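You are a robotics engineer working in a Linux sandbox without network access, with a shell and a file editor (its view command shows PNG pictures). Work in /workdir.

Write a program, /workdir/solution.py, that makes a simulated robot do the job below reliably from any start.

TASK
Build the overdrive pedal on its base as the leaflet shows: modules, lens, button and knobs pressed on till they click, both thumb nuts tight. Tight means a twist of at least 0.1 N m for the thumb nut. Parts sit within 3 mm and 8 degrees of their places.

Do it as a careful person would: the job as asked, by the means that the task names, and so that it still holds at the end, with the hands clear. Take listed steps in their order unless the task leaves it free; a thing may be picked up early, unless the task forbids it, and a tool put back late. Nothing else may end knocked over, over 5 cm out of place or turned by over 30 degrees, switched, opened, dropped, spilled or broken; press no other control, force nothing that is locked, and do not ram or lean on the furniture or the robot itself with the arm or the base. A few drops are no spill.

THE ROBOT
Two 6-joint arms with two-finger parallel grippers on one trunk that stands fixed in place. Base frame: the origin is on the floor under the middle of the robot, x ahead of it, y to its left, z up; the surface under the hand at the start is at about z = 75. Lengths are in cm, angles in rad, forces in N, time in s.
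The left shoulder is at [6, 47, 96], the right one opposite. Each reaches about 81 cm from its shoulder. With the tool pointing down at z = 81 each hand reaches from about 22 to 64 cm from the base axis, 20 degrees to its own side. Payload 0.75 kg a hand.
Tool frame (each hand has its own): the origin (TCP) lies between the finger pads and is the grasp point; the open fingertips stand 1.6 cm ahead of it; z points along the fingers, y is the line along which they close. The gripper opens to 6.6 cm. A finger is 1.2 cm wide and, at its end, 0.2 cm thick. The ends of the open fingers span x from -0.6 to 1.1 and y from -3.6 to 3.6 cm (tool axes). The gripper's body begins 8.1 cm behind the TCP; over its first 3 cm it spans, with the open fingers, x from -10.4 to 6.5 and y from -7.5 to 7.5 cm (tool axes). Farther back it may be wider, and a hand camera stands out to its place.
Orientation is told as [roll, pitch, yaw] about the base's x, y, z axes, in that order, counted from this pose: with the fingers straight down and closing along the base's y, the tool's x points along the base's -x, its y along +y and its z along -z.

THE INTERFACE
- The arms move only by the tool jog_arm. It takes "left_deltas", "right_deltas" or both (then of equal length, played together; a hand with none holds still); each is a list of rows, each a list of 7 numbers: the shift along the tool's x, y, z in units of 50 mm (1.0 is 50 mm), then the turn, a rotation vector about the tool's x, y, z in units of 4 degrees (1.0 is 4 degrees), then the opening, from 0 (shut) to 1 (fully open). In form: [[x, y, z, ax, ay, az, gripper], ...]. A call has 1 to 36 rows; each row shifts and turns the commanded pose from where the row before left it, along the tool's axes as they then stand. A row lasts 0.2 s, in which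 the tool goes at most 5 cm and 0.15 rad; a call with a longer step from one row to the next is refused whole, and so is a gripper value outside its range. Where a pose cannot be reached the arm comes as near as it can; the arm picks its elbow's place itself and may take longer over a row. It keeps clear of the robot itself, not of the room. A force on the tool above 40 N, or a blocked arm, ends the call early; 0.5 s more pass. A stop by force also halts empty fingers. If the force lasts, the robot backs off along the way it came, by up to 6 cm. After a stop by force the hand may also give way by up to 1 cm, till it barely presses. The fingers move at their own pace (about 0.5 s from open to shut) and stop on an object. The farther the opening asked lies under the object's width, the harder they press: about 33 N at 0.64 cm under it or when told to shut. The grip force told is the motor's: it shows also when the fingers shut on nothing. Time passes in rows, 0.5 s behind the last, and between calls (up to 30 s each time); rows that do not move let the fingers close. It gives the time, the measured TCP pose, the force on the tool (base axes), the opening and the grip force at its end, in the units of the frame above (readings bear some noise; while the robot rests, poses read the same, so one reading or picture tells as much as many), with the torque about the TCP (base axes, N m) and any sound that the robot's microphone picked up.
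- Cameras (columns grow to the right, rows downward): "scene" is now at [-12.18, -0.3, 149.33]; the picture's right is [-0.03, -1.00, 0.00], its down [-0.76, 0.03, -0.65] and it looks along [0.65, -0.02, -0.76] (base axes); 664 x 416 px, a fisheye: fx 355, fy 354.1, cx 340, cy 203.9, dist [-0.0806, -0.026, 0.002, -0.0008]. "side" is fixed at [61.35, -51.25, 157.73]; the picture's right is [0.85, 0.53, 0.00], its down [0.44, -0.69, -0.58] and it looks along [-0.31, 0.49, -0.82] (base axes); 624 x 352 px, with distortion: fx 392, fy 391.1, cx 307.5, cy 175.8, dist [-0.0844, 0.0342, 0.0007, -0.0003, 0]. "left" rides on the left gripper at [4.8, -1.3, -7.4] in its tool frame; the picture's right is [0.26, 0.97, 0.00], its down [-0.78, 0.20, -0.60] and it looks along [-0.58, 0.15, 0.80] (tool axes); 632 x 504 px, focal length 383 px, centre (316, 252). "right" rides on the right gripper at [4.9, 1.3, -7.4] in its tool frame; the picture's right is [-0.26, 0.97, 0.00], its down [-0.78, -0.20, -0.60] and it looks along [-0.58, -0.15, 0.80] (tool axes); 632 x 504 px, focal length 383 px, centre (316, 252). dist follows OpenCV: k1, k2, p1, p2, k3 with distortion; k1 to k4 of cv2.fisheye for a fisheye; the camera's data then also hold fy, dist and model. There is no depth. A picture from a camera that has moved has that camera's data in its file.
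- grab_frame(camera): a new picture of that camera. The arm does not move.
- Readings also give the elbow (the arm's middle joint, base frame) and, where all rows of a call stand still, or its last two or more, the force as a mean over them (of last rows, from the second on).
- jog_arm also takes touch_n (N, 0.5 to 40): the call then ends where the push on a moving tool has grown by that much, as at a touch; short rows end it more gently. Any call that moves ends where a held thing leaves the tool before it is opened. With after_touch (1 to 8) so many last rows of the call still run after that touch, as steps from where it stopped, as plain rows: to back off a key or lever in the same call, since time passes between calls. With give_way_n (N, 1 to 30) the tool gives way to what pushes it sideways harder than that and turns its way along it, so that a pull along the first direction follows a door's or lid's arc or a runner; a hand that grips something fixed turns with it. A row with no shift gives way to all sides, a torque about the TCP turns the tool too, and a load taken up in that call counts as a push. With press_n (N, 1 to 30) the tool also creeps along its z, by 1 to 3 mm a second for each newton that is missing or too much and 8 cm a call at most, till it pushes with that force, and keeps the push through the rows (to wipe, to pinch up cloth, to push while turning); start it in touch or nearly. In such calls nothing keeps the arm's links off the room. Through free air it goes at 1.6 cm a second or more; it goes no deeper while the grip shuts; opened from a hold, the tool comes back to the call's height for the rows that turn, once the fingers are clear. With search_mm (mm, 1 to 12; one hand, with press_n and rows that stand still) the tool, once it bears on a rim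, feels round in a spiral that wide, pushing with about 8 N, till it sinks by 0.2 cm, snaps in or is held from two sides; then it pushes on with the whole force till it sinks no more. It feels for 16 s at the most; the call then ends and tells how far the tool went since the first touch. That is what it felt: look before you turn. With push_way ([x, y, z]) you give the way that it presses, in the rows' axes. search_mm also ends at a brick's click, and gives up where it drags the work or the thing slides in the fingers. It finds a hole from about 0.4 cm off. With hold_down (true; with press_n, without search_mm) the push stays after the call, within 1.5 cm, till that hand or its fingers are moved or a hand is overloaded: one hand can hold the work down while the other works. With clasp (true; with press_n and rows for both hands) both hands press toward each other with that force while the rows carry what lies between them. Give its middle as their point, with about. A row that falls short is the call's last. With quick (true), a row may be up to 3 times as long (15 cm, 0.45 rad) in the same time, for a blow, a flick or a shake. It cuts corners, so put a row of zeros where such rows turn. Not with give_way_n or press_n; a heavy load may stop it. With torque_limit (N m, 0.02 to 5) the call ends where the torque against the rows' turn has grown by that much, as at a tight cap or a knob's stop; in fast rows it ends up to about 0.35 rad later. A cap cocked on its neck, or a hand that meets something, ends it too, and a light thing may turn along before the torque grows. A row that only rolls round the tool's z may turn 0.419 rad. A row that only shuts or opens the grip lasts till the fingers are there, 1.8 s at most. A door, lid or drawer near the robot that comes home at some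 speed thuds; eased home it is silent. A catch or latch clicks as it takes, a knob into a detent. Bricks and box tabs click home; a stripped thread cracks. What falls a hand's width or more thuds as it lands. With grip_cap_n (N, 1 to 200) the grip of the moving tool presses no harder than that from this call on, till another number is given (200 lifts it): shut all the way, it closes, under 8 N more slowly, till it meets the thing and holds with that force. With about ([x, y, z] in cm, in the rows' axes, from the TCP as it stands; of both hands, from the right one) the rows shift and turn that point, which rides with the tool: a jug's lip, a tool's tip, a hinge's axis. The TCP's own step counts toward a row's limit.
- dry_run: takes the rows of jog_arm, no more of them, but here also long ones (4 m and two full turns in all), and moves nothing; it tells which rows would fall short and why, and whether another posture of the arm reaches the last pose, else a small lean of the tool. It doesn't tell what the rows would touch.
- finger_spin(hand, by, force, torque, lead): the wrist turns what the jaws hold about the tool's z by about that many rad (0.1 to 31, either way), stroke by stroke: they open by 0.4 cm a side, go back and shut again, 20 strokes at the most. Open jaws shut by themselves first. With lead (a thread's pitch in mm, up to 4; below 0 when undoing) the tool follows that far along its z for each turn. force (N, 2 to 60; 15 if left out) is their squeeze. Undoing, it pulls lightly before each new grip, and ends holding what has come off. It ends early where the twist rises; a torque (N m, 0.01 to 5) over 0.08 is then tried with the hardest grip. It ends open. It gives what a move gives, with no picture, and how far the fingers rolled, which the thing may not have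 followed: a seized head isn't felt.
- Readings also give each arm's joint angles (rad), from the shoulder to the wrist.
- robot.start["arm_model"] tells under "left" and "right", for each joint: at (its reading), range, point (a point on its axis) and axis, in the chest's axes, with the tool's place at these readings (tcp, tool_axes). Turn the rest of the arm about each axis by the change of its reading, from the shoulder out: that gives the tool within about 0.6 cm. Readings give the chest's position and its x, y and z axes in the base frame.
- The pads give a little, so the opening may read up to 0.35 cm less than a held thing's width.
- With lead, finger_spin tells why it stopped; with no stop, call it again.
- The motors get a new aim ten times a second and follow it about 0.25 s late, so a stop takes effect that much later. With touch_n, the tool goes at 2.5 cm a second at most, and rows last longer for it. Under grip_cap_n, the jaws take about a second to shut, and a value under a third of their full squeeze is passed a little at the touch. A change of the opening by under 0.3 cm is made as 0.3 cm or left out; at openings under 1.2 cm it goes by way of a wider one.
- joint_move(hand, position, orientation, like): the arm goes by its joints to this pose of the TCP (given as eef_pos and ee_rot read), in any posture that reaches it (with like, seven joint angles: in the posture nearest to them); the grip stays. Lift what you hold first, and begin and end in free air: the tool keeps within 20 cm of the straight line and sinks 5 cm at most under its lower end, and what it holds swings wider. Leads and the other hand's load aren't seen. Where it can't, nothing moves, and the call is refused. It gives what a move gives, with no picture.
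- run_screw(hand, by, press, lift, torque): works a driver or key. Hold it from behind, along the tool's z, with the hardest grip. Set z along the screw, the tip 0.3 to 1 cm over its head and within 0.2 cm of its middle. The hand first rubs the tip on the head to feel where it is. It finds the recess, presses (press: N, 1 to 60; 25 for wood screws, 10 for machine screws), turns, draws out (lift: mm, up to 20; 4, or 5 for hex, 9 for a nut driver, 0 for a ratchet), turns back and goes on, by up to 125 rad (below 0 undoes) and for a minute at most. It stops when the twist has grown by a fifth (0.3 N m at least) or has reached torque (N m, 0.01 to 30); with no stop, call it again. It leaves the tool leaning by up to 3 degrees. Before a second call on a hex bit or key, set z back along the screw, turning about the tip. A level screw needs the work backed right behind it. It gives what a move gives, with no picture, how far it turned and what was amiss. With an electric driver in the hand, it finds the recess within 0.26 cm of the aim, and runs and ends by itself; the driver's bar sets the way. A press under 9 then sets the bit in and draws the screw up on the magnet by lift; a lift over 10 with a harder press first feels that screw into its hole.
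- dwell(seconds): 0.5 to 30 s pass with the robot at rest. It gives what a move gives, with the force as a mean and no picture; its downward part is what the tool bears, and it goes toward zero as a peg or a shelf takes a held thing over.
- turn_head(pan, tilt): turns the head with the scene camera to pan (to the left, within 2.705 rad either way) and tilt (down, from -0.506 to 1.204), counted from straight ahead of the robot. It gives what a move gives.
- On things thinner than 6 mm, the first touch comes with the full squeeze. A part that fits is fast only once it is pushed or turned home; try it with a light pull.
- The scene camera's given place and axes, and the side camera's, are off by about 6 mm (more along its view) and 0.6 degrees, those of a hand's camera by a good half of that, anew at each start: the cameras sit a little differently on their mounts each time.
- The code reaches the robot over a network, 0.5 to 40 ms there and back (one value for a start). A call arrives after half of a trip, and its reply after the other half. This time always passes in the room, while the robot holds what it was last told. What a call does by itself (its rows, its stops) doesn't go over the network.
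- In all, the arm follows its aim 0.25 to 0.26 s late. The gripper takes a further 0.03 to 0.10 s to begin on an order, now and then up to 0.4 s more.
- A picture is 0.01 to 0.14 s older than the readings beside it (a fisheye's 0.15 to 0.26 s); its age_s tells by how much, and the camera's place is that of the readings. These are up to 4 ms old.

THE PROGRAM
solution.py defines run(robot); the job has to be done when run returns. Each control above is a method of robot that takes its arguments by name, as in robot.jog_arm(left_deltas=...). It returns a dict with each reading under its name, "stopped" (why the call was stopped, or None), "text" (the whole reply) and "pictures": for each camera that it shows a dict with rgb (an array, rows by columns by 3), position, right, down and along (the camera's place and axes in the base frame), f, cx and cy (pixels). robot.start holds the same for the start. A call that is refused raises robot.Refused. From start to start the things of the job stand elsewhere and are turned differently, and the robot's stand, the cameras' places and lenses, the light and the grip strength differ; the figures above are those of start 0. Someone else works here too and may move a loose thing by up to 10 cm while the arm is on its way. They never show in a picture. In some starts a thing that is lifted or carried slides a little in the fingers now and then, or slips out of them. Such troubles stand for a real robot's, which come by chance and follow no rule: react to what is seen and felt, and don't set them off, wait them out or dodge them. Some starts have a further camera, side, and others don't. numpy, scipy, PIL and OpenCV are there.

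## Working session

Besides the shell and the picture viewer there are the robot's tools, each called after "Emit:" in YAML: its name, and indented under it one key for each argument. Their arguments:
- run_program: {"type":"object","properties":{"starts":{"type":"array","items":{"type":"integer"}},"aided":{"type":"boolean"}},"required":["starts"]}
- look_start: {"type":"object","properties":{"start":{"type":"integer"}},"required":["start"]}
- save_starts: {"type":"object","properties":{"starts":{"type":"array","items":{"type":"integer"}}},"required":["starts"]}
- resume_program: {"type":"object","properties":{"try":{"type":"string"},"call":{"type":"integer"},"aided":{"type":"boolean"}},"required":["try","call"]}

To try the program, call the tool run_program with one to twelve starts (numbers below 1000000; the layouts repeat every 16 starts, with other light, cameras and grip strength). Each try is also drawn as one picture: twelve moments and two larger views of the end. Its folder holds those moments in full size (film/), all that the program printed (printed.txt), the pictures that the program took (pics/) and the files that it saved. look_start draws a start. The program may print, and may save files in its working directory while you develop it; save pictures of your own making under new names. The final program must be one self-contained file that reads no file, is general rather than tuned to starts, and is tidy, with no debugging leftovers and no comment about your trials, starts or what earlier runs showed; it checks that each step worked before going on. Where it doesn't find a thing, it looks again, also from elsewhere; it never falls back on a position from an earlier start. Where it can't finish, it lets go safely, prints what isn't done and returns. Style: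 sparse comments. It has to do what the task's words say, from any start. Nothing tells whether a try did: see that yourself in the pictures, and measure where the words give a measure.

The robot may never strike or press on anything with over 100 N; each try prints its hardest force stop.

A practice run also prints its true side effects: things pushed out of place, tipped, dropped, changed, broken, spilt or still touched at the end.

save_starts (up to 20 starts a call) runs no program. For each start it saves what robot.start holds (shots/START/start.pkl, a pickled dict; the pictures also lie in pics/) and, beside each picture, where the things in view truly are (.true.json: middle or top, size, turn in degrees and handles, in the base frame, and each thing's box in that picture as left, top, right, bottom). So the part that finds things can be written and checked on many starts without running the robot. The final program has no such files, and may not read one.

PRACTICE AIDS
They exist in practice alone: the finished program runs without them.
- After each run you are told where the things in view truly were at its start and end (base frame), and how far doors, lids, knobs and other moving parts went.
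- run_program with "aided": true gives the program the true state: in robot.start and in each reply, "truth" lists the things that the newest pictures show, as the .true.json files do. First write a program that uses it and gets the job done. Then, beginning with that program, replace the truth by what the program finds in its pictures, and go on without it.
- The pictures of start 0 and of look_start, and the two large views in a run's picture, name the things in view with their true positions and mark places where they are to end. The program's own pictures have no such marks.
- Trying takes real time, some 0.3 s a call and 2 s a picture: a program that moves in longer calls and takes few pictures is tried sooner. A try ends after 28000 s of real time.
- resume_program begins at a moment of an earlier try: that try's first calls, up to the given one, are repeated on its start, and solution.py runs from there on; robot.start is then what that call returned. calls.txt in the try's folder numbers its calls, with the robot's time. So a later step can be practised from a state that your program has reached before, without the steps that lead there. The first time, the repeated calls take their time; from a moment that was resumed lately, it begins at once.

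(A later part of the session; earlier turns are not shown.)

```bash
cd /workdir; cat dev/src/h_work.py
```

```text
# ---------------------------------------------------------------- taking parts and setting them down

class Worker(Planner):
    def sight(self, arm, thing):
        """Measures a lying part anew, from close by."""
        kind, view = thing.sort, self.look(arm)
        self.anchor(arm, view, False)
        cut = view.around(thing.centre, kind.shape.radius + 1)
        cut.doubt = 0.06
        _, pose = slide([cut], kind.shape, thing.pose, 0.5)
        upright = kind.round and abs(pose[2, 2]) > 0.9
        sigma = [0.3, 0.3, 0.03, 0.005, 0.005, 1e-4 if upright else 0.1]
        pose, score = self.refit(kind.shape, pose, [cut], sigma, thing=thing)
        log('  sight', thing.kind, score, gap(thing.pose, pose) * np.repeat((10, 1 / DEG), 3), view.doubt)
        if score < 0.5:
            raise Lost(thing)
        thing.pose = pose

    def slid(self, arm, views):
        """Searches widely for a part that has slid in the fingers; gives its likeliest pose in the hand."""
        thing, tool = arm.held, arm.tool()
        pad, guesses = apply(tool, np.array([PAD, 0, TIP - 0.4])), []
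        cuts = [view.around(thing.centre, thing.shape.radius + 2) for view in views]
        for angle in np.arange(-5, 6) * min(0.1, 0.4 / thing.shape.radius):
            pose = shift(*pad) @ turn(tool[:3, 1] * angle) @ shift(*-pad) @ thing.pose
            score, pose = slide(cuts, thing.shape, pose, 1.3 if thing.sort.big else 0.9, tool[:3, [0, 2]].T, 0.1)
            guesses.append((score - 0.1 * abs(angle), pose))
        pose = max(guesses, key=lambda guess: guess[0])[1]
        log('  REGAUGE', thing.kind, max(g[0] for g in guesses), gap(arm.hold, inv(tool) @ pose) * np.repeat((10, 1 / DEG), 3), where(thing))
        return inv(tool) @ pose

    def gauge(self, arm, view, slack=1.0):
        """Measures how the part sits in the fingers."""
        thing, back = arm.held, inv(arm.mount)
        cut = view.around(thing.centre, thing.shape.radius + 2)

        def attempt(hold, slack):
            sigma = np.array([0.12, 0.03, 0.08, 0.008, 0.02, 0.008]) * slack
            fit = Fit([(cut, thing.shape)], lambda x: [back @ nudge(hold, x)], sigma, (8, 4, 3))
            log('  gauge', thing.kind, fit.support[0], fit.seen[0], fit.x * np.repeat((10, 1 / DEG), 3), 'width', arm.width)
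            return fit.merit, fit.seen[0], nudge(hold, fit.x)

        merit, seen, hold = attempt(arm.hold, slack)
        if merit < 0.62 and seen > 12:
            other = attempt(self.slid(arm, [view]), 2)
            merit, seen, hold = other if other[0] > merit + 0.08 else (merit, seen, hold)
        if merit > 0.45:
            arm.hold, thing.pose = hold, arm.tool() @ hold

    def take(self, move):
        arm, thing, hand = move.arm, move.thing, inv(move.hold)
        thing.pose, self.trying = move.source, (arm, move.source @ hand)
        tips = apply(thing.pose @ hand, np.array([PAD, 0, TIP]))
        over = np.clip(thing.corners[:, 2].max() - tips[2] + 0.4, 1.4, 2.5)
        self.park(self.other(arm))
        self.travel(arm, shift(0, 0, max(move.rise, over + 1.2, 3)) @ thing.pose @ hand, move.opening)
        self.sight(arm, thing)
        arm.line(shift(0, 0, over) @ thing.pose @ hand, 1.0)
        self.sight(arm, thing)
        arm.settle(shift(0, 0, over) @ thing.pose @ hand, 0.15, 2)
        arm.line(thing.pose @ hand, 1.0)
        arm.settle(thing.pose @ hand)
        log('  at grip', gap(arm.tool(), thing.pose @ hand) * np.repeat((10, 1 / DEG), 3), arm.force)
        if gap(thing.pose @ hand, arm.tool())[2] < 0.7:
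            arm.grip(0)
        log('  gripped', arm.width, move.width, arm.reply[arm.name + '_grasp_force'], gap(arm.tool(), thing.pose @ hand) * np.repeat((10, 1 / DEG), 3))
        if not -0.35 < arm.width - move.width < 0.2:
            self.let_go(arm, move.opening, move.rise)
            raise Trouble(f"the {thing.kind} was not caught")
        arm.held, arm.hold, arm.clasp = thing, inv(arm.tool()) @ thing.pose, arm.width
        arm.hold[1, 3] = move.hold[1, 3]
        move.source = thing.pose
        arm.line(shift(0, 0, move.rise - 0.5) @ arm.tool(), 0.7)
        self.gauge(arm, self.look(arm))

    def let_go(self, arm, opening, rise):
        if arm.held:
            rise = max(rise, arm.held.corners[:, 2].max() - apply(arm.tool(), np.array([PAD, 0, TIP]))[2] + 1)
        arm.held = None
        arm.grip(opening)
        arm.line(shift(0, 0, rise) @ arm.tool(), 1.0)

    def set_down(self, arm, pose, opening):
        self.trying = arm, pose @ inv(arm.hold)
        self.travel(arm, shift(0, 0, 1.5) @ pose @ inv(arm.hold))
        view = self.look(arm)
        self.anchor(arm, view, False)
        self.gauge(arm, view, 0.5)
        T = shift(0, 0, -0.05) @ pose @ inv(arm.hold)
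        arm.line(T, 0.4)
        arm.settle(T, 0.08, 2)
        log('  set down', gap(arm.tool(), T) * np.repeat((10, 1 / DEG), 3))
        arm.held.pose = shift(*arm.held.pose[:2, 3] - pose[:2, 3], 0) @ pose
        self.let_go(arm, opening, 3)

    def tip_over(self, thing):
        """Pushes a big part that lies on its side back over its lower edge, with the shut fingertips."""
        arm, (_, half, top), side = self.nearest(thing), thing.shape.high[0], np.sign(thing.pose[2, 1])
        hinge, tip = thing.pose @ shift(0, -side * half, 0), np.array([2.5, side * (2 * half - 0.9), top + 1.9])
        arc = [apply(hinge @ turn(-X * side * a), tip) for a in np.linspace(0, lean(thing.pose) - 28 * DEG, 7)]
        ways = []
        for yaw, pitch in itertools.product(np.arange(-180, 180, 30) * DEG, np.array([0, 15, 30, 45]) * DEG):
            poses = [shift(*p) @ hand_pose(yaw, pitch) @ shift(-PAD, 0, -TIP) for p in arc]
            poses = [poses[0] @ shift(0, 0, -3), *poses, shift(0, 0, 4) @ poses[-1]]
            if all(arm.reaches(T) for T in poses):
                room = min(self.room(arm, T, 0, skip=[thing] * (i > 1), limit=0.6) for i, T in enumerate(poses))
                ways.append((room - 0.1 * pitch, poses))
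        room, poses = max(ways, key=lambda way: way[0], default=(0, None))
        log('tip over', arm.name, room, lean(thing.pose) / DEG, poses and poses[1], where(thing))
        if room <= 0:
            raise Trouble(f"the {thing.kind} lies on its back")
        self.park(self.other(arm))
        self.travel(arm, poses[0], 0)
        arm.follow([arm.joints(T) for T in poses[1:]], 0.5, free=False)

    def fetch(self, step):
        """Takes a part of the step's kind in such a way that it can be brought to its place."""
        thing = min((t for t in self.things if t.kind == step.kind and not t.step),
                    key=lambda t: np.inf if t.pose is None else norm(t.centre - self.place_of(step)[:3, 3]))
        if thing.pose is None:
            raise Lost(thing)
        if thing.sort.big and lean(thing.pose) > 60 * DEG:
            self.tip_over(thing)
            raise Lost(thing)
        for _ in range(7):
            move = self.move = self.plan(thing, self.place_of(step), step.rise)
            log('move', move.thing.kind, move.arm.name, 'final' if move.seated else 'stage', move.cost, describe(move), where(move.thing))
            self.take(move)
            if move.seated:
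                return move
            self.set_down(move.arm, move.target, move.release)
        raise Trouble(f"the {thing.kind} could not be taken the right way")
```

```bash
cd /workdir; cat dev/src/i_build.py
```

```text
# ---------------------------------------------------------------- putting parts in their places

# where to try next, in cm from the measured place, when a part does not go in
TRIALS = [np.zeros(3)] * 4 + [r * np.array([np.cos(a), np.sin(a), 0])
                              for r, n, first in ((0.08, 4, 0), (0.15, 6, 0.5))
                              for a in first + np.arange(n) * 2 * np.pi / n]
LEANS = np.array([0, 15, 20, 25, 30, 35, 40]) * DEG


class Builder(Worker):
    move = watcher = None

    def watch(self, arm, target):
        """Brings the free hand's camera to where it sees the held part and its place from the side."""
        watcher, thing, ranks = self.other(arm), arm.held, []
        pose = shift(0, 0, self.step.entry) @ target
        centre, hand = apply(pose, thing.shape.middle) - Z, pose @ inv(arm.hold)
        ray = unit(centre - (hand @ arm.mount)[:3, 3])
        pedal = np.vstack([apply(t.pose, t.shape.points[::7]) for t in self.fixed()])
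        for yaw, pitch, distance in itertools.product(range(-40, 141, 15), (20, 35), (17, 21, 26)):
            T = self.viewpoint(watcher, centre, distance, hand_pose(-watcher.side * yaw * DEG, pitch * DEG), 25 * DEG)
            if watcher.reaches(T, 57.5):
                eye = T @ watcher.mount
                pieces = watcher.pieces(T, 6.6)[1:] + arm.pieces(hand, arm.width)
                screens = [(shape, inv(eye) @ P, 0.2) for shape, P in pieces]
                view = View(np.zeros((504, 632, 3)), 383, np.array([316, 252]), eye, screens, None)
                part = view.shows(apply(inv(eye) @ pose, thing.shape.points[::5]), self.in_way(view, [thing])).mean()
                across = norm(np.cross(ray, unit(centre - eye[:3, 3])))
                ranks.append((part * view.shows(apply(inv(eye), pedal)).mean() * across / distance, T))
        for _, T in sorted(ranks, key=lambda rank: -rank[0]):
            here, gaps = arm.q, []
            for arm.q in (arm.joints(target @ inv(arm.hold)), here):
                gaps.append(self.between(watcher, T, 6.6))
            if min(gaps) >= 0.5 and self.room(watcher, T, 6.6) >= 1.5 and (path := self.route(watcher, T, 6.6)):
                watcher.opening, watcher.trim, watcher.anchored = 6.6, np.eye(4), False
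                if not watcher.follow(path):
                    log('  watcher at', T[:3, 3], np.arctan2(-T[1, 0], -T[0, 0]) / DEG, -np.arcsin(T[2, 0]) / DEG)
                    return watcher
        return None

    def locate(self, arm, loose=1.0):
        """Measures where the held part is on what is to carry it, from both hands' pictures."""
        thing, fixed = arm.held, self.fixed()
        arms = [arm, self.watcher] if self.watcher else [arm]
        views = [self.look(a) for a in arms]
        bodies = [(NEST, self.base.pose, "nest"), (PLATE, self.base.pose, "base")] + [
            (t.shape, t.pose, t.kind if t.sort.big else t.step.carrier) for t in fixed if t.step]
        free = sorted({owner for _, _, owner in bodies} - {self.step.carrier})
        play, pedal = np.array([0.04, 0.04, 0.02, 0.01, 0.002, 0.003]), inv(self.base.pose)
        terms = [(view, shape) for view in views for shape in [thing.shape] + [body[0] for body in bodies]]

        def attempt(hold, loose):
            doubts = [np.linalg.cholesky(self.calibration.doubt(a)) for a in arms]
            slack = np.array([0.05, 0.015, 0.04, 0.003, 0.01, 0.003]) * loose

            def cameras(x):
                return [self.base.pose @ inv(twist(doubt @ y)) @ pedal @ view.pose
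                        for view, doubt, y in zip(views, doubts, x[6:].reshape(-1, 6))]

            def place(x):
                eyes = cameras(x)
                moves = {owner: self.base.pose @ twist(y * play) @ pedal
                         for owner, y in zip(free, x.reshape(-1, 6)[1 + len(arms):])}
                poses = [eyes[0] @ inv(arm.mount) @ nudge(hold, x[:6] * slack)]
                poses += [moves.get(owner, np.eye(4)) @ pose for _, pose, owner in bodies]
                return [back @ pose for back in map(inv, eyes) for pose in poses]

            fit = Fit(terms, place, np.ones(6 * (1 + len(arms) + len(free))), (10, 6, 4, 3) if loose > 1 else (8, 4, 3),
                      hiding=lambda view: self.in_way(view, fixed + [thing]), faith=0.4)
            support, seen = fit.support[::len(bodies) + 1], fit.seen[::len(bodies) + 1]
            log('  locate', np.round(support, 2), np.round(seen), fit.merit, np.round(np.reshape(fit.seen, (len(arms), -1))[:, 1:].sum(1)), 'moved', gap(thing.pose, cameras(fit.x)[0] @ inv(arm.mount) @ nudge(hold, fit.x[:6] * slack))[:3] * 10, 'hold', fit.x[:6] * slack * np.repeat((10, 1 / DEG), 3))
            merit = np.average(support, weights=np.minimum(seen, 60)) if sum(seen) > 12 else 1
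            at_odds = bool(seen[-1] > 15 and support[-1] < 0.56)
            return merit, nudge(hold, fit.x[:6] * slack), cameras(fit.x), at_odds

        def adopt(eyes):
            for a, view, eye in zip(arms, views, eyes):
                view.pose = eye
                self.trim(a, eye)

        merit, hold, eyes, at_odds = attempt(arm.hold, loose)
        ray = unit(arm.hold[:3, 3] - arm.mount[:3, 3])
        for depth in (-0.3, 0.3) * at_odds:
            other = attempt(shift(*ray * depth) @ arm.hold, 3)
            merit, hold, eyes = other[:3] if other[0] > merit + 0.04 else (merit, hold, eyes)
        if merit < 0.58:
            adopt(eyes)
            other = attempt(self.slid(arm, views), 4)
            merit, hold, eyes = other[:3] if other[0] > merit + 0.08 else (merit, hold, eyes)
        if merit < 0.28:
            raise Trouble(f"the {thing.kind} is not seen in the fingers")
        arm.hold = hold
        adopt(eyes)

    def pecks(self, arm, target, entry):
        """Lowers the held part over its pins, allowing for its misses; yields whenever it is past their tips."""
        thing, lead = arm.held, np.zeros(6)
        spots = np.array([(x, 0, 0) for x in POSTS]) * thing.sort.big
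        aside = 0.18 * unit(np.cross(Z, target[:3, 3] - arm.shoulder))
        for n, trial in enumerate(TRIALS):
            goal = shift(*trial + Z * entry) @ target
            T = nudge(goal, lead) @ inv(arm.hold)
            way = [shift(0, 0, max((apply(goal, spots) - apply(thing.pose, spots))[:, 2].max() + 0.5, 0)) @ arm.tool(),
                   shift(*aside + Z * 0.65) @ T, *(shift(0, 0, height) @ T for height in (0.45, 0.2, -0.4))]
            arm.follow([arm.joints(P) for P in way], 0.12, free=False)
            self.locate(arm)
            log('   PECK', trial[:2] * 10, lead[[0, 1, 2, 5]] * (10, 10, 10, 1 / DEG), gap(shift(0, 0, entry) @ target, thing.pose) * np.repeat((10, 1 / DEG), 3), where(thing), arm.force)
            miss = gap(goal, thing.pose) + np.r_[Z * (0.4 - max(arm.force[2] - 1, 0) / 13), 0, 0, 0]
            lead -= np.clip(miss, -0.4, 0.4) * (1, 1, 0.7, 0, 0, thing.sort.big) * max(0.9 / (1 + 0.6 * n), 0.4)
            if (apply(thing.pose, spots) - apply(target, spots))[:, 2].max() < entry - 0.12:
                yield

    def tucks(self, arm, target, entry):
        """Sets a box into its frame, one corner first and drawn to the walls; yields whenever it is in."""
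        thing = arm.held
        size, centre = thing.sort.size[:2], target[:3, 3] + Z * thing.sort.foot
        sides = target[:3, :2] * size / 2

        def pose(signs, outward, height, tilt):
            ways = unit(sides.T) * np.array(signs)[:, None]
            corner = centre + sides @ signs
            tipped = turn(np.cross(Z, (tilt / size) @ ways))
            there = corner + outward * ways.sum(0) + Z * height
            return shift(*there) @ tipped @ shift(*-corner) @ target @ inv(arm.hold)

        corners = [signs for signs in itertools.product((1, -1), repeat=2)
                   if arm.reaches(pose(signs, 0, entry, 0.3), 59.5)]
        corners.sort(key=lambda signs: arm.stretch(pose(signs, 0, entry, 0.3)))
        for signs, draw in zip((corners[:1] * 2 + corners) * 2, itertools.cycle((0.16, 0.1, 0.22))):
            if (low := target[2, 3] + entry + 0.4 - thing.pose[2, 3]) > 0:
                arm.line(shift(0, 0, low) @ arm.tool(), 0.3, free=False)
            arm.line(pose(signs, -0.15, entry + 0.4, 0.3), 0.5)
            self.locate(arm)
            log('   above', gap(pose(signs, -0.15, entry + 0.4, 0.3), arm.tool()) * np.repeat((10, 1 / DEG), 3), where(thing), signs)
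            dip = pose(signs, -0.15, entry - 0.22, 0.3)
            arm.line(dip, 0.15, free=False)
            log('   dip', gap(dip, arm.tool())[:3] * 10, arm.force)
            level = entry - 0.22 + np.clip(gap(arm.tool(), dip)[2], -0.2, 0.1)
            way = [(-0.1, level, 0.3), (draw, level, 0.3),
                   *((draw, level - 0.1, tilt) for tilt in (0.25, 0.2, 0.15, 0.1, 0.05, 0)), (0.08, level - 0.2, 0)]
            arm.follow([arm.joints(pose(signs, *point)) for point in way], 0.15, free=False)
            self.locate(arm)
            log('   TUCK', gap(shift(0, 0, entry) @ target, thing.pose) * np.repeat((10, 1 / DEG), 3), where(thing), arm.force)
            upright = lean(inv(target) @ thing.pose) < 0.12 / size.max() + 0.03
            if upright and thing.pose[2, 3] - target[2, 3] < entry - 0.05:
                yield

    def lower(self, arm, target):
        """Lets the held part down its guides; where it sticks, it is eased to and fro."""
        inward = unit((arm.shoulder - target[:3, 3]) * (1, 1, 0))
        for ease in (0.04, 0.16, 0.28, -0.06, 0.1):
            T = shift(*inward * ease + Z * self.step.halt) @ target @ inv(arm.hold)
            left = gap(T, arm.tool())[2]
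            if ease != 0.04:
                arm.line(shift(0, 0, left + 0.3) @ T, 0.25, free=False)
            while left > 0.12:
                before, goal = left, max(left - 0.8, -0.05)
                arm.line(shift(0, 0, goal) @ T, 0.25, free=False)
                left = gap(T, arm.tool())[2]
                log('   lower', ease, gap(target, arm.held.pose) * np.repeat((10, 1 / DEG), 3), arm.force)
                if left - goal > 0.6 * (before - goal) or arm.force[2] > 7:
                    break
            if left < self.step.rest:
                return

    def press(self, arm, most, way):
        """Pushes down harder and harder, till something clicks or the hand has gone this way."""
        force, gain, before = 0, 1.2, arm.tool()
        for goal in (most / 3, most * 2 / 3, most * 0.87, most):
            if not arm.clicked and before[2, 3] - arm.tool()[2, 3] < way:
                forces = np.linspace(force, goal / gain, 4)
                force = forces[-1]
                stopped = arm.push([*forces[1:], force])
                log('   push', force, gap(before, arm.tool()) * np.repeat((10, 1 / DEG), 3), arm.force, stopped, arm.clicked)
                if stopped:
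                    break
                gain = np.clip((gain + arm.force[2] / force) / 2, 0.8, 1.6) if goal > 13 else gain
        arm.relax()

    def thumb(self, arm, thing):
        """Presses on a part's top with the shut fingertips."""
        T = arm.tool()
        tip = np.array([PAD - np.clip(T[2, 0] * 4, -0.4, 0.4), 0, TIP])
        T = shift(*thing.centre + Z * thing.sort.size[2] / 2 - apply(T, tip)) @ T
        arm.grip(0)
        if arm.width > 0.5:
            self.let_go(arm, arm.width + 0.6, 2)
            raise Trouble(f"the {thing.kind} came between the fingers")
        arm.settle(shift(0, 0, 0.4) @ T, 0.1, 3)
        arm.line(shift(0, 0, -0.1) @ T, 0.15, free=False)
        self.press(arm, 37, 0.7)
        arm.line(arm.tool() @ shift(0, 0, -1.5), 0.7)
        arm.line(shift(0, 0, 2.2) @ T, 0.7)

    def stance(self, arm, target):
        """How far the hand can turn each way round a nut, its pose as a function of that turn, and its pitch."""
        out, best = np.arctan2(*(target[:3, 3] - arm.shoulder)[1::-1]), (0, None, 0)
        for pitch in LEANS:
            def pose(angle, height=0.0, pitch=pitch):
                return (shift(*target[:3, 3] + Z * (height + 0.45 * np.sin(pitch))) @ hand_pose(out - angle, pitch)
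                        @ shift(-PAD * (0.3 if pitch == 0 else 1), 0, 0.3 - TIP))

            span, stretch = 0, 58.5 if pitch else 59.2
            while span < 2.5 and all(arm.reaches(pose(a, 0.5), stretch) for a in (span + 0.1, -span - 0.1)):
                span += 0.1
            best = max(best, (span, pose, pitch), key=lambda stance: stance[0])
            if span > 1.15:
                break
        if best[0] < 0.3:
            raise Trouble("a nut is out of reach")
        return best

    def screw(self, thing):
        """Runs a nut down its post, stroke by stroke, till it is tight."""
        arm = self.nearest(thing)
        span, pose, pitch = self.stance(arm, thing.pose)
        log('   stance', span, pitch / DEG)

        def swing(first, last, height, pace, **options):
            if pitch:
                path = [arm.joints(pose(a, height)) for a in np.linspace(first, last, 12)[1:]]
                return arm.follow(path, 4 * pace, free=False, **options)
            return arm.roll(last - first, pace, **options)

        def stroke(reach, pace, torque):
            nonlocal angle, turned
            height = max(0.5 - 0.013 * turned, 0)
            swing(angle, -reach, height, 0.4)
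            arm.settle(pose(-reach, height), 0.15, 3)
            start = arm.tool()
            arm.grip(0)
            caught = -0.3 < arm.width - 1.67 < 0.15
            if caught and not pitch and turned < 12:
                arm.push([4, 7])
            stopped = caught and swing(-reach, reach, height - 0.2, pace, torque_limit=torque)
            angle = reach if caught and not stopped else wrap(-gap(start, arm.tool())[5] - reach)
            turned += angle + reach
            log('   stroke', turned, stopped, gap(pose(-reach, height), start)[:3] * 10, gap(pose(angle, height), arm.tool())[:3] * 10, arm.force, arm.torque, (arm.aim - arm.q)[5] * 1e3, arm.width, where(thing))
            arm.grip(2.6)
            if not caught:
                arm.line(shift(0, 0, 2.5) @ arm.tool(), 1.0)
                self.verify(thing, thing.step, [arm])
                raise Trouble("a nut was not caught")
            return stopped

        self.park(self.other(arm))
        self.travel(arm, pose(0, 2), 2.6)
        self.anchor(arm, self.look(arm), False)
        arm.line(pose(0, 0.5), 0.5)
        angle = turned = 0
        while turned < 11 * 2 * np.pi:
            if stroke(span, 0.25, 0.09):
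                stroke(0.25, 0.04, 0.2)
                if stroke(0.3, 0.04, 0.11):
                    arm.line(shift(0, 0, 2.5) @ arm.tool(), 1.0)
                    return
        raise Trouble("a nut did not get tight")

    def insert(self, arm, target):
        """Brings the held part down onto its seat, and presses it if it is to click."""
        step, thing = self.step, arm.held
        self.locate(arm, 3)
        for height in (step.rise - 0.7, step.entry + 1.0) if step.kind == "cover" else (step.entry + 0.5,):
            log('   near', gap(target, thing.pose) * np.repeat((10, 1 / DEG), 3), where(thing))
            arm.line(shift(0, 0, height) @ target @ inv(arm.hold), 0.3)
            self.locate(arm)
        for _ in (self.pecks if thing.sort.round or thing.sort.big else self.tucks)(arm, target, step.entry):
            self.lower(arm, target)
            self.locate(arm)
            log('   down', gap(target, thing.pose) * np.repeat((10, 1 / DEG), 3), where(thing), arm.force)
            if step.clicks and thing.pose[2, 3] - target[2, 3] < step.halt + step.rest + 0.05:
                self.press(arm, 28, step.rest + 0.45)
                if arm.clicked:
                    return
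                self.locate(arm, 3)
                log('   pressed', gap(target, thing.pose) * np.repeat((10, 1 / DEG), 3), where(thing), arm.force)
            if thing.pose[2, 3] - target[2, 3] < min(step.halt + (0.25 if step.clicks else 0.35), step.entry - 0.07):
                return
        raise Trouble(f"the {thing.kind} did not go in")

    def verify(self, thing, step, arms):
        """Makes sure that a part which was let go of sits in its place."""
        views, thing.step = [self.look(arm) for arm in arms], None
        for arm, view in zip(arms, views):
            self.anchor(arm, view, False)
        score, pose = self.on_pin(step, views, thing)
        log('   verify', score, pose is not None and gap(self.place_of(step), pose) * np.repeat((10, 1 / DEG), 3), [v.doubt for v in views], where(thing))
        if score < 0.55:
            raise Lost(thing)
        if not self.seated(step, pose):
            thing.pose = pose
            raise Trouble(f"the {thing.kind} is not in its place")
        thing.step = step

    def mount(self, step, move):
        arm, target = move.arm, move.target
        thing, arm.clicked = arm.held, False
        self.trying = arm, target @ inv(move.hold)
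        self.travel(arm, shift(0, 0, step.rise) @ target @ inv(arm.hold))
        self.watcher = self.watch(arm, target)
        self.insert(arm, target)
        height = thing.pose[2, 3] - target[2, 3]
        self.let_go(arm, move.release, max(step.rise, 2.2))
        thing.pose = target
        if step.clicks and not arm.clicked and (height > 0.12 or not thing.sort.flips):
            self.thumb(arm, thing)
        if step.clicks and not arm.clicked:
            if "module" in thing.kind:
                thing.sort, thing.pose = thing.sort.oriented, self.place_of(step) @ turn(X * np.pi)
            self.trying = None
            raise Trouble(f"the {thing.kind} did not click")
        if step.clicks:
            thing.step = step
        else:
            self.verify(thing, step, [a for a in (arm, self.watcher) if a])
        log('   DONE', thing.kind, where(thing))

    def put_back(self, arm):
        """Returns the held part to a free spot; where the way is barred, it is laid down under the hand."""
        move, thing = self.move, arm.held
        low = self.place_of(self.step)[2, 3] + self.step.rise - thing.pose[2, 3]
        if self.on_pedal(thing.pose) and low > 0:
            arm.line(shift(0, 0, low) @ arm.tool(), 0.5, free=False)
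        spot = (move.target, move.release) if self.on_pedal(move.source) else (move.source, move.opening)
        for _ in range(3):
            try:
                return self.set_down(arm, *spot)
            except Trouble:
                if not arm.held:
                    raise
        height = (thing.corners[:, 2] - self.surface(thing.corners)).min()
        arm.line(shift(0, 0, -height) @ arm.tool(), 0.4, free=False, touch_n=20)
        self.let_go(arm, move.opening, 4)
        raise Lost(thing)

    def free_hands(self):
        """Puts down what the hands hold, and lifts them clear."""
        for arm in self.arms:
            if arm.held:
                self.put_back(arm)
            elif self.room(arm, arm.tool(), arm.width) < 1:
                self.let_go(arm, max(arm.opening, arm.width), 3)

    def persist(self, task, tries):
        """Works at a task till it is done; after trouble, the hands are freed and a missing part is sought."""
        lost = None
        for left in reversed(range(tries)):
            try:
                self.free_hands()
                if lost:
                    thing, lost = lost, None
                    self.seek(thing)
                return task()
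            except Exception as trouble:
                log('TROUBLE', trouble, '' if isinstance(trouble, Trouble) else traceback.format_exc())
                if not left:
                    raise Trouble(str(trouble)) from trouble
                print(f"Trying again, as {trouble}.")
                if isinstance(trouble, Lost):
                    lost = trouble.thing
                elif self.trying:
                    self.failed.append(self.trying)
                self.trying = None

    def get_ready(self):
        self.base, self.calibration, self.mat, self.things = None, None, None, []
        self.survey(self.calibrate())

    def inspect(self):
        """Looks at the button, the lens and the knobs, as far as they are on."""
        for thing in self.fixed():
            if thing.step and thing.step.clicks:
                arm = self.nearest(thing)
                if self.glance(arm, thing.centre, 20, hand_pose(-arm.side * 0.5, 0.2)):
                    self.verify(thing, thing.step, [arm])
        for arm in self.arms:
            arm.popped = False

    def carry_out(self, last):
        """Does a step, and first any before it whose part has come off again."""
        for step in STEPS[:STEPS.index(last) + 1]:
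            self.step = step
            if not any(thing.step is step for thing in self.things):
                self.mount(step, self.fetch(step))
        if last.kind == "nut":
            self.screw(next(thing for thing in self.things if thing.step is last))
        if any(arm.popped for arm in self.arms):
            self.inspect()

    def stand_clear(self):
        for arm in self.arms:
            self.park(arm)


def run(robot):
    builder, steps = Builder(robot), list(STEPS)
    try:
        builder.persist(builder.get_ready, 3)
        while steps:
            builder.persist(lambda: builder.carry_out(steps[0]), 12)
            steps.pop(0)
        print("The pedal is built.")
    except Trouble as trouble:
        print(f"Stopped: {trouble}. Not done: {', '.join(step.kind for step in steps)}.")
    try:
        builder.persist(builder.stand_clear, 3)
    except Trouble as trouble:
        print(f"The hands are not clear: {trouble}.")
```

```bash
cd /workdir; cat dev/src/g_plan.py; cat dev/src/b_parts.py
```

```text
# ---------------------------------------------------------------- choosing grips

PITCHES = np.arange(-180, 180, 7.5) * DEG


class Stop:
    """A pose at which a part is taken or left, and the grips (arm, place on the part, pitch) that can hold it there."""

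    def __init__(self, bench, thing, pose, rise, seated=False, toll=0.0):
        self.bench, self.thing, self.pose, self.rise, self.seated, self.toll = bench, thing, pose, rise, seated, toll
        kind = self.kind = thing.sort
        floor = apply(pose, np.vstack(kind.shape.corners))[:, 2].min() + kind.rims[int(bench.on_pedal(pose))]
        self.ways, self.depths, self.known = {}, {}, {}
        variants = pose @ np.array(kind.same)
        for (g, (_, _, extra)), p in itertools.product(enumerate(kind.grips), range(len(PITCHES))):
            T = variants @ self.hand(g, p, 0)
            fit = (abs(T[:, 2, 1]) < 0.2) & (T[:, 2, 2] < -0.54)
            if not fit.any():
                continue
            tips = apply(T[fit.argmax()], np.array([[PAD - 0.5, 0, TIP], [PAD + 0.5, 0, TIP]]))
            most = min(0.65, (tips[:, 2].min() - floor) / -T[fit.argmax(), 2, 2])
            least = max(0.1 - 0.45 / (abs(np.tan(PITCHES[p])) + 1e-6), -0.2) if kind.round else -0.2
            for arm in bench.arms if most >= least else ():
                wrist = arm.wrist(T)
                stretch = np.maximum(norm(wrist, axis=1), norm(wrist + Z * rise, axis=1))
                facing = -(unit(T[:, :2, 0]) * unit(wrist[:, :2])).sum(1)
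                tilt = np.arccos(np.clip(-T[:, 2, 2], -1, 1)) / ((20 if seated else 45) * DEG)
                cost = (tilt ** 2 + extra * (0.5 + seated) + 0.3 * (1 - facing) ** 2
                        + 0.3 * np.maximum(stretch - 57, 0) ** 2 + 2 * max(0.3 - most, 0))
                good = np.flatnonzero(fit & (stretch < 58.9))
                if len(good):
                    self.ways[arm, g, p] = [(cost[i], variants[i]) for i in good[np.argsort(cost[good])]]
                    self.depths[arm, g, p] = most, least

    def hand(self, g, p, depth):
        """The tool's pose in the part's frame, with the fingertips this far past the grip's middle."""
        return self.kind.grips[g][0] @ turn(Y * (np.pi - PITCHES[p])) @ shift(-PAD, 0, depth - TIP)

    def best(self, grip):
        """The cost, the part's pose, the fingers' opening and their depth for the best hand pose with this grip."""
        if grip not in self.known:
            most, least = self.depths[grip]
            self.known[grip] = self.search(grip, most, 0) or self.search(grip, least, 3) or (np.inf,)
        return self.known[grip]

    def search(self, grip, depth, toll):
        arm, width, hand, found = grip[0], self.kind.grips[grip[1]][1], self.hand(*grip[1:], depth), None
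        if self.kind.big and apart(PALMS[arm.side], hand, self.kind.shape, np.eye(4), 1) < 0.5:
            return None
        skip = [self.thing] + [t for t in self.bench.things
                               if t.kind == "low clutter" and (self.kind.big or t.holds(self.pose[:3, 3], 0))]
        for cost, pose in self.ways[grip]:
            T = pose @ hand
            failures = sum(other is arm and norm(gap(P, T) * (1, 1, 1, 8, 8, 8)) < 3 for other, P in self.bench.failed)
            cost += toll + 20 * max(arm.rough_joints(T)[1] - 1.07, 0) + 2 * failures
            if found and cost >= found[0]:
                continue
            if not all(arm.reaches(shift(0, 0, up) @ T, 59.2, 0.15) for up in (0, self.rise)):
                continue
            for spare, tight in (0.6, 0), (0.3, 0.1 if self.seated else 0.5):
                opening, room = min(width + 2 * spare, 6.6), 1.0
                for height in (0, 0.55, self.rise / 2 + 0.3, self.rise):
                    if room >= 0.1:
                        free = self.bench.room(arm, shift(0, 0, height) @ T, opening, skip=skip, limit=room)
                        room = room if height == 0 and free >= 0.1 else free
                total = cost + tight + 4 * max(0.7 - room, 0) ** 2
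                if room >= 0.1 and not (found and found[0] <= total):
                    found = total, pose, opening, depth
                if room > 0.4:
                    break
        return found


class Move:
    """Taking a part at one stop and leaving it at another."""

    def __init__(self, start, end, grip, cost):
        self.thing, self.arm, self.width = start.thing, grip[0], start.kind.grips[grip[1]][1]
        self.cost, self.seated, self.rise = cost, end.seated, start.rise
        _, self.source, self.opening, first = start.best(grip)
        _, self.target, self.release, second = end.best(grip)
        self.hold = inv(start.hand(*grip[1:], min(first, second)))


def first_move(start, ends, stages=()):
    """The first move of the cheapest way to one of the ends, with changes of grip at the stages; or None."""
    stops = [start, *ends, *stages]
    keys = list({grip: None for stop in stops for grip in stop.ways})
    costs = np.array([[stop.ways[grip][0][0] if grip in stop.ways else np.inf for grip in keys] for stop in stops])
    tolls, rows = np.array([[stop.toll] for stop in stops]), np.arange(len(stops))[:, None]
    while keys:
        # leave[n][s, k]: the least cost still to come when grip k leaves the part at stop s, with up to n more moves
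        leave, take = [np.where((rows > 0) & (rows <= len(ends)), costs + tolls, np.inf)], []
        for _ in range(3 * bool(stages)):
            take.append(costs + leave[-1].min(0))
            leave.append(np.where(rows > len(ends), costs + tolls + take[-1].min(1, keepdims=True), leave[0]))
        take.append(costs + leave[-1].min(0))
        total, s, path = take[-1][0].min(), 0, []
        if total > 40:
            break
        for n in reversed(range(len(take))):
            if not 0 < s <= len(ends):
                k = take[n][s].argmin()
                path += [(s, k), (s := leave[n][:, k].argmin(), k)]
        dearer = 0
        for s, k in path:
            if dearer < np.inf:
                cost = stops[s].best(keys[k])[0]
                dearer, costs[s, k] = dearer + cost - costs[s, k], cost
        if dearer < (0.3 if stages else 1e-6):
            return Move(start, stops[path[1][0]], keys[path[0][1]], total)
    return None


class Planner(Finder):
    def clearings(self, thing, near):
        """Spots with free room round them, level with a point; those next to it come first."""
        radius, spots = thing.shape.radius, []
        on_mat = near[2] > self.level(MAT - 0.1)
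        others = [t for t in self.things if t is not thing and t.pose is not None and not (on_mat and t is self.mat)]
        ring = (radius + 0.8) * np.array([X, Y, -X, -Y])
        grid = (np.arange(-2.5, 12, 1.0), np.arange(-21, 21.1, 1.5)) if on_mat else ((-1, 1), range(-9, 10, 3))
        for x, y in itertools.product(*grid):
            p = near + (x, y, 0)
            if (abs(self.surface(p + ring) - p[2]) < 0.1).all():
                probes = p + [(0, 0, 0.2), (0, 0, 1.2)]
                free = min(t.shape.distance(apply(inv(t.pose), probes), 7) for t in others) - radius
                if free > 1:
                    spots.append((np.hypot(x, y) + 3 * max(3 - free, 0), p))
        chosen = []
        for _, p in sorted(spots, key=lambda spot: spot[0]):
            if all(norm(p - other) > 4 for other in chosen):
                chosen.append(p)
        return chosen

    def stages(self, thing, rests):
        """Stops at which a part may be set down to be taken anew."""
        kind, stops = thing.sort, []
        for back, y, floor, count in ((7, 0, MAT, 3), (7, -19, MAT, 2), (7, 19, MAT, 2), (15, 0, TABLE, 2)):
            near = np.array([self.base.pose[0, 3] - back, y, self.level(floor)])
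            for spot, (rest, period) in itertools.product(self.clearings(thing, near)[:count], rests):
                toll = 3 + 1.5 * (floor == TABLE) + 2 * (kind.round and rest[2, 2] ** 2 < 0.5)
                toll += 0.15 * max(norm(spot - self.base.centre) - 18, 0)
                stops += [Stop(self, thing, shift(*spot) @ turn(Z * yaw) @ rest, 1.5, toll=toll)
                          for yaw in np.arange(0, period - 0.01, np.pi / 6)]
        return stops

    def plan(self, thing, goal, rise):
        """The next move toward a part's place: straight there, to a better grip, or of what is in its way."""
        start = Stop(self, thing, thing.pose, max(rise, 2) if self.on_pedal(thing.pose) else 2.5)
        ends, stages = [Stop(self, thing, goal, rise, True)], []
        move = first_move(start, ends)
        for rests, fair in ((thing.sort.rests[:1], 5), (thing.sort.rests[1:], 12)):
            if rests and not (move and move.cost < fair + 99 * thing.sort.big):
                stages += self.stages(thing, rests)
                move = first_move(start, ends, stages)
        near = [(apart(t.shape, t.pose, thing.shape, thing.pose, 6), t) for t in self.things
                if t.sort and t is not thing and t.pose is not None and not t.step]
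        for distance, other in sorted(near, key=lambda pair: pair[0]):
            if move is None and distance < 6:
                spots = [stop for stop in self.stages(other, other.sort.rests)
                         if norm(stop.pose[:3, 3] - thing.centre) > 6 + thing.shape.radius]
                move = first_move(Stop(self, other, other.pose, 2.5), spots)
        if move is None:
            raise Trouble(f"no grip reaches the {thing.kind}")
        return move


# ---------------------------------------------------------------- the kit, as the leaflet shows it
# The pedal's frame: origin on the middle of the base plate's top, x toward the foot switch.

MAT = -0.5
TABLE = MAT - 0.9
POSTS, POST_TOP = (-9.5, 9.5), 5.2
POTS = (-6.4, -3.0, 0.4)
SOCKETS = {"red": -4.7, "yellow": -1.3, "blue": 3.2}
SWITCH, LAMP = 6.4, 3.4
BOARD_Z, COVER_TOP = 1.9, 3.96
TIP, PAD = 1.62, 0.36        # the fingertip's end and the finger's middle line, in the tool's frame


def both(a, b):
    return [(a, b), (-b, -a)]


def with_nest(s):
    s.painted("wood")
    for end, arm in zip(both(11.06, 11.855), both(8.5, 11.06)):
        s.box(end, (-3.755, 3.755), (MAT, -0.115), 0.03)
        for ys in both(2.96, 3.755):
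            s.box(arm, ys, (MAT, -0.115), 0.03)
    return s


def plate_shape():
    s = Shape("metal", 0.25).box((-10.99, 10.99), (-2.88, 2.88), (MAT - 0.03, -0.02), 0.1, 0.4)
    for x in POSTS:
        s.lathe(x, 0, [(0.25, 0), (0.25, POST_TOP - 0.14), (0.15, POST_TOP)], weight=1.5)
    s.painted("blue").box((5.4, 7.4), (-1, 1), (0, 0.01), weight=1.5).painted("black")
    for end, arm in zip(both(2.5, 2.8), both(1.21, 2.5)):
        s.box(end, (-1.68, 1.68), (0, 0.54), 0.06)
        for ys in both(1.38, 1.68):
            s.box(arm, ys, (0, 0.54), 0.06)
    return s


def board_shape():
    s = Shape("green", 0.2).box((-10.3, 10.3), (-2.29, 2.29), (0, 0.16), 0.02)
    for x in POSTS:
        s.hole(x, 0, 0.16, 0.3).hole(x, 0, 0, 0.3, -1)
    s.painted("metal")
    for x in POTS:
        s.lathe(x, 0, [(0.8, 0.16), (0.8, 0.96)], 0.04, 0.6).lathe(x, 0, [(0.3, 0.96), (0.3, 3.27), (0.2, 3.37)])
    s.lathe(SWITCH, 0, [(0.58, 1.56), (0.58, 2.86), (0.47, 2.98)])
    s.lathe(SWITCH, 0, [(0.45, 2.98), (0.45, 3.68), (0.35, 3.78)])
    s.painted("blue").box((SWITCH - 0.9, SWITCH + 0.9), (-0.9, 0.9), (0.16, 1.56), 0.04)
    for paint, x in SOCKETS.items():
        s.painted(paint)
        for xs, ys in zip(both(0.64, 0.84), both(1.05, 1.245)):
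            s.box(np.add(xs, x), (-1.245, 1.245), (0.16, 0.46), 0.02).box((x - 0.64, x + 0.64), ys, (0.16, 0.46), 0.02)
    return s


def cover_shape():
    s = Shape("orange", 0.2).box((-11, 11), (-2.9, 2.9), (0, COVER_TOP), 0.005)
    for x, r in [(x, 0.325) for x in POSTS] + [(x, 0.405) for x in POTS] + [(SWITCH, 0.68)]:
        s.hole(x, 0, COVER_TOP, r)
    return s.painted("white").lathe(LAMP, 0, [(0.25, COVER_TOP), (0.25, 4.47), (0.15, 4.57)], weight=2)


def spacer_shape(paint, h):
    s = Shape(paint).lathe(0, 0, [(0.605, -h / 2), (0.605, h / 2)], 0.03)
    return s.hole(0, 0, h / 2, 0.28).hole(0, 0, -h / 2, 0.28, -1)


def battery_shape():
    s = Shape("navy").box((-2.4, 2.1), (-1.3, 1.3), (-0.85, 0.85), 0.12).painted("metal")
    s.print(0.85, [(-0.14, 0.58), (0.12, 0.58), (0.4, -0.28), (0.69, 0.58), (0.95, 0.58), (0.53, -0.6),
                   (0.27, -0.6), (-0.14, 0.58)], 2)
    s.print(0.85, [(-1.45, -0.42), (-1.07, -0.62), (-0.75, -0.45), (-0.63, 0), (-0.73, 0.45), (-1.08, 0.61),
                   (-1.42, 0.48), (-1.52, 0.2), (-1.42, -0.1)], 2)
    for ys in both(0.3, 0.95):
        s.box((2.1, 2.4), ys, (-0.32, 0.32), 0.2, 0.3)
    return s


def finger_shape(side):
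    """The tapering end of a finger; its origin is on the tool's z, moved out by half the opening."""
    s = Shape("black", 0.15).block([(x, side * y, z) for xs, ys, z in
                                    [((-0.14, 0.86), (0, 0.16), 1.62), ((-1.38, 1.6), (0.324, 1.727), -2.03)]
                                    for x in xs for y in ys])
    s.rows = [row for row in s.rows if len(row) and row[:, 2].max() > -1.9]
    return s


def palm_shape(side):
    cube = np.array(list(itertools.product((-1, 1), repeat=3)))
    s = Shape("black", 0.7).box((-3.4, 2.8), (-7.5, 7.5), (-10.7, -8.1)).box((-3.6, 3.2), (-3.2, 3.2), (-21, -10.7))
    s.block(apply(shift(-8.75, 0, -11.5) @ turn(Y * 25 * DEG), cube * (2.2, 2.3, 1.3)))
    s.box((-7, -3.4), (-2, 2), (-14, -11))
    return s.block(apply(shift(5.3, -1.3 * side, -8.05) @ turn(-Y * 36 * DEG), cube * (1.0, 1.15, 0.95)))


PLATE, NEST, BASE = plate_shape(), with_nest(Shape("wood", 0.25)), with_nest(plate_shape())
RAILS = Shape("wood").box((-7.4, -6.6), (-2.8, 2.8), (-1, 0), 0.03).box((6.6, 7.4), (-2.8, 2.8), (-1, 0), 0.03)
FINGERS = {side: finger_shape(side) for side in (1, -1)}
KNUCKLES = {side: Shape("black", 0.5).block([(x, side * y, z) for xs, ys, z in [
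    ((-1.38, 1.6), (0.32, 1.73), -2.03), ((-2.3, 2.86), (0.55, 3.0), -4.53), ((-2.9, 3.1), (0.62, 3.0), -5.93),
    ((-3.2, 2.1), (0.8, 3.0), -8.1)] for x in xs for y in ys]) for side in (1, -1)}
PALMS = {side: palm_shape(side) for side in (1, -1)}
TRUNK = Shape("black", 500).box((-40, 12), (-60, 60), (-40, -12.6))     # from between the shoulders
PEG = Shape("wood").lathe(0, 0, [(0.25, -0.3), (0.25, 0.3)], 0.03)
SHAPES = {
    "board": board_shape(),
    "cover": cover_shape(),
    "battery": battery_shape(),
    "long spacer": spacer_shape("black", 1.9),
    "short spacer": spacer_shape("white", 1.58),
    "nut": Shape("brass").lathe(0, 0, [(0.62, -0.65), (0.62, -0.25)], weight=0.5)
    .lathe(0, 0, [(0.845, -0.25), (0.845, 0.65)], 0.03).hole(0, 0, 0.65, 0.28).hole(0, 0, -0.65, 0.28, -1),
    "lens": Shape("green").lathe(0, 0, [(0.6, -0.54), (0.6, 0.26), (0.4, 0.53)]).hole(0, 0, -0.54, 0.24, -1),
    "button": Shape("chrome").lathe(0, 0, [(1.15, -0.6), (1.15, 0.45), (1.02, 0.6)]).hole(0, 0, -0.6, 0.45, -1),
    "knob": Shape("cream").lathe(0, 0, [(1.11, -0.9), (1.11, -0.66)], 0.05)
    .lathe(0, 0, [(0.845, -0.66), (0.845, 0.75), (0.735, 0.88)]).hole(0, 0, -0.9, 0.3, -1),
    **{paint + " module": Shape(paint).box((-0.6, 0.6), (-1, 1), (-0.7, 0.7), 0.08) for paint in SOCKETS},
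}


class Kind:
    """A sort of part: the turns that leave it the same, the ways it can lie, and where the fingers may take it."""

    def __init__(self, name, count, grips, rims=(0.22, 0.22), spins=1, flips=False):
        self.name, self.count, self.shape, self.round = name, count, SHAPES[name].pack(), spins > 2
        self.grips, self.flips = grips, flips
        self.rims = rims        # how far the fingertips stay above its underside, on the bench and on the pedal
        self.paint, self.size = PAINTS[self.shape.paints[0]], self.shape.high.max(0) - self.shape.low.min(0)
        self.big, self.foot = self.size[0] > 10, self.shape.low[:, 2].min()
        self.same = [turn(Z * 2 * np.pi * i / spins) @ turn(X * np.pi * flip)
                     for flip in range(1 + flips) for i in range(spins)]
        self.rests, corners = [], np.vstack(self.shape.corners)
        for R in [np.eye(4)] + [turn(v * np.pi / 2) for v in (Y, X, 2 * X, -X, -Y) if not self.big]:
            R = max((turn(np.cross(Z, R[:3, 2]) * a * DEG) @ R for a in range(-12, 13, 2)),
                    key=lambda R: apply(R, corners)[:, 2].min())
            if all(norm(R[2, :3] - (other @ S)[2, :3]) > 0.1 for other, _ in self.rests for S in self.same):
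                period = 2 * np.pi / sum((R @ S @ inv(R))[2, 2] > 0.99 for S in self.same)
                self.rests.append((shift(0, 0, -apply(R, corners)[:, 2].min()) @ R, period))
        self.oriented = Kind(name, count, grips, rims, spins) if flips else self


def grips(width, z=0.0, x=0.0, ways=1, frame=np.eye(4), cost=0.0):
    """Frames whose origin the fingers aim at and whose y they close along, with the part's width there."""
    return [(shift(x, 0, z) @ frame @ turn(Z * 2 * np.pi * i / ways), width, cost) for i in range(ways)]


ACROSS, ON_END = turn(Z * np.pi / 2), turn(X * np.pi / 2)
KINDS = {kind.name: kind for kind in [
    Kind("cover", 1, sum((grips(5.8, 2.6, x, 2, cost=abs(x) / 2) for x in (0, -2, 2)), [])),
    Kind("board", 1, grips(0.6, 2.0, POTS[2], 24), rims=(1.15, 1.15)),
    Kind("battery", 1, sum((grips(2.6, 0.2, x - 0.15, 2, cost=2 * abs(x)) for x in (0, -1.2, 1.2)), [])
         + grips(1.7, 0, -0.15, 2, ON_END, 2), rims=(0.22, 0.5)),
    Kind("knob", 3, grips(1.68, 0.1), rims=(0.47, 0.42), spins=24),
    Kind("button", 1, grips(2.3), spins=24),
    Kind("nut", 2, grips(1.67, 0.2), rims=(0.22, 0.3), spins=24),
    Kind("lens", 1, grips(1.2), spins=24),
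    *(Kind(paint + " module", 1, grips(2.0) + grips(1.2, frame=ACROSS, cost=1) + grips(1.4, frame=ON_END, cost=1),
           rims=(0.22, 0.5), spins=2, flips=True) for paint in SOCKETS),
    Kind("long spacer", 2, grips(1.2) + grips(1.9, frame=ON_END, cost=3), spins=24, flips=True),
    Kind("short spacer", 2, grips(1.2) + grips(1.58, frame=ON_END, cost=3), spins=24, flips=True)]}
for shape in (PLATE, NEST, BASE, RAILS, PEG, TRUNK, *FINGERS.values(), *KNUCKLES.values(), *PALMS.values()):
    shape.pack()


class Step:
    """A part's place: x along the pedal, the height of its underside, and the top of what it fits on."""

    def __init__(self, kind, x, z, top, carrier="base", over=None, halt=0.0):
        self.kind, self.x, self.z, self.carrier, self.halt = kind, x, z, carrier, halt
        self.entry, self.way = top - z, (over or top) - z
        self.rise = self.way + 1.2
        self.clicks = carrier != "base"
        self.rest = max(0.25, (self.entry - 0.7) * self.clicks)     # the last of the way, left to weight or pressing


STEPS = [*(Step("long spacer", x, 0, POST_TOP) for x in POSTS),
         Step("battery", 0, 0, 0.54),
         Step("board", 0, BOARD_Z, POST_TOP),
         *(Step(paint + " module", x, BOARD_Z + 0.16, BOARD_Z + 0.46, "board", halt=0.1)
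           for paint, x in SOCKETS.items()),
         *(Step("short spacer", x, BOARD_Z + 0.16, POST_TOP) for x in POSTS),
         Step("cover", 0, 0, 1.6, over=BOARD_Z + 3.78),
         *(Step("nut", x, COVER_TOP, POST_TOP, halt=0.5) for x in POSTS),
         Step("button", SWITCH, BOARD_Z + 3.0, BOARD_Z + 3.78, "board", halt=0.1),
         Step("lens", LAMP, COVER_TOP, 4.57, "cover", halt=0.1),
         *(Step("knob", x, COVER_TOP + 0.14, BOARD_Z + 3.37, "board", halt=0.15) for x in POTS)]
```

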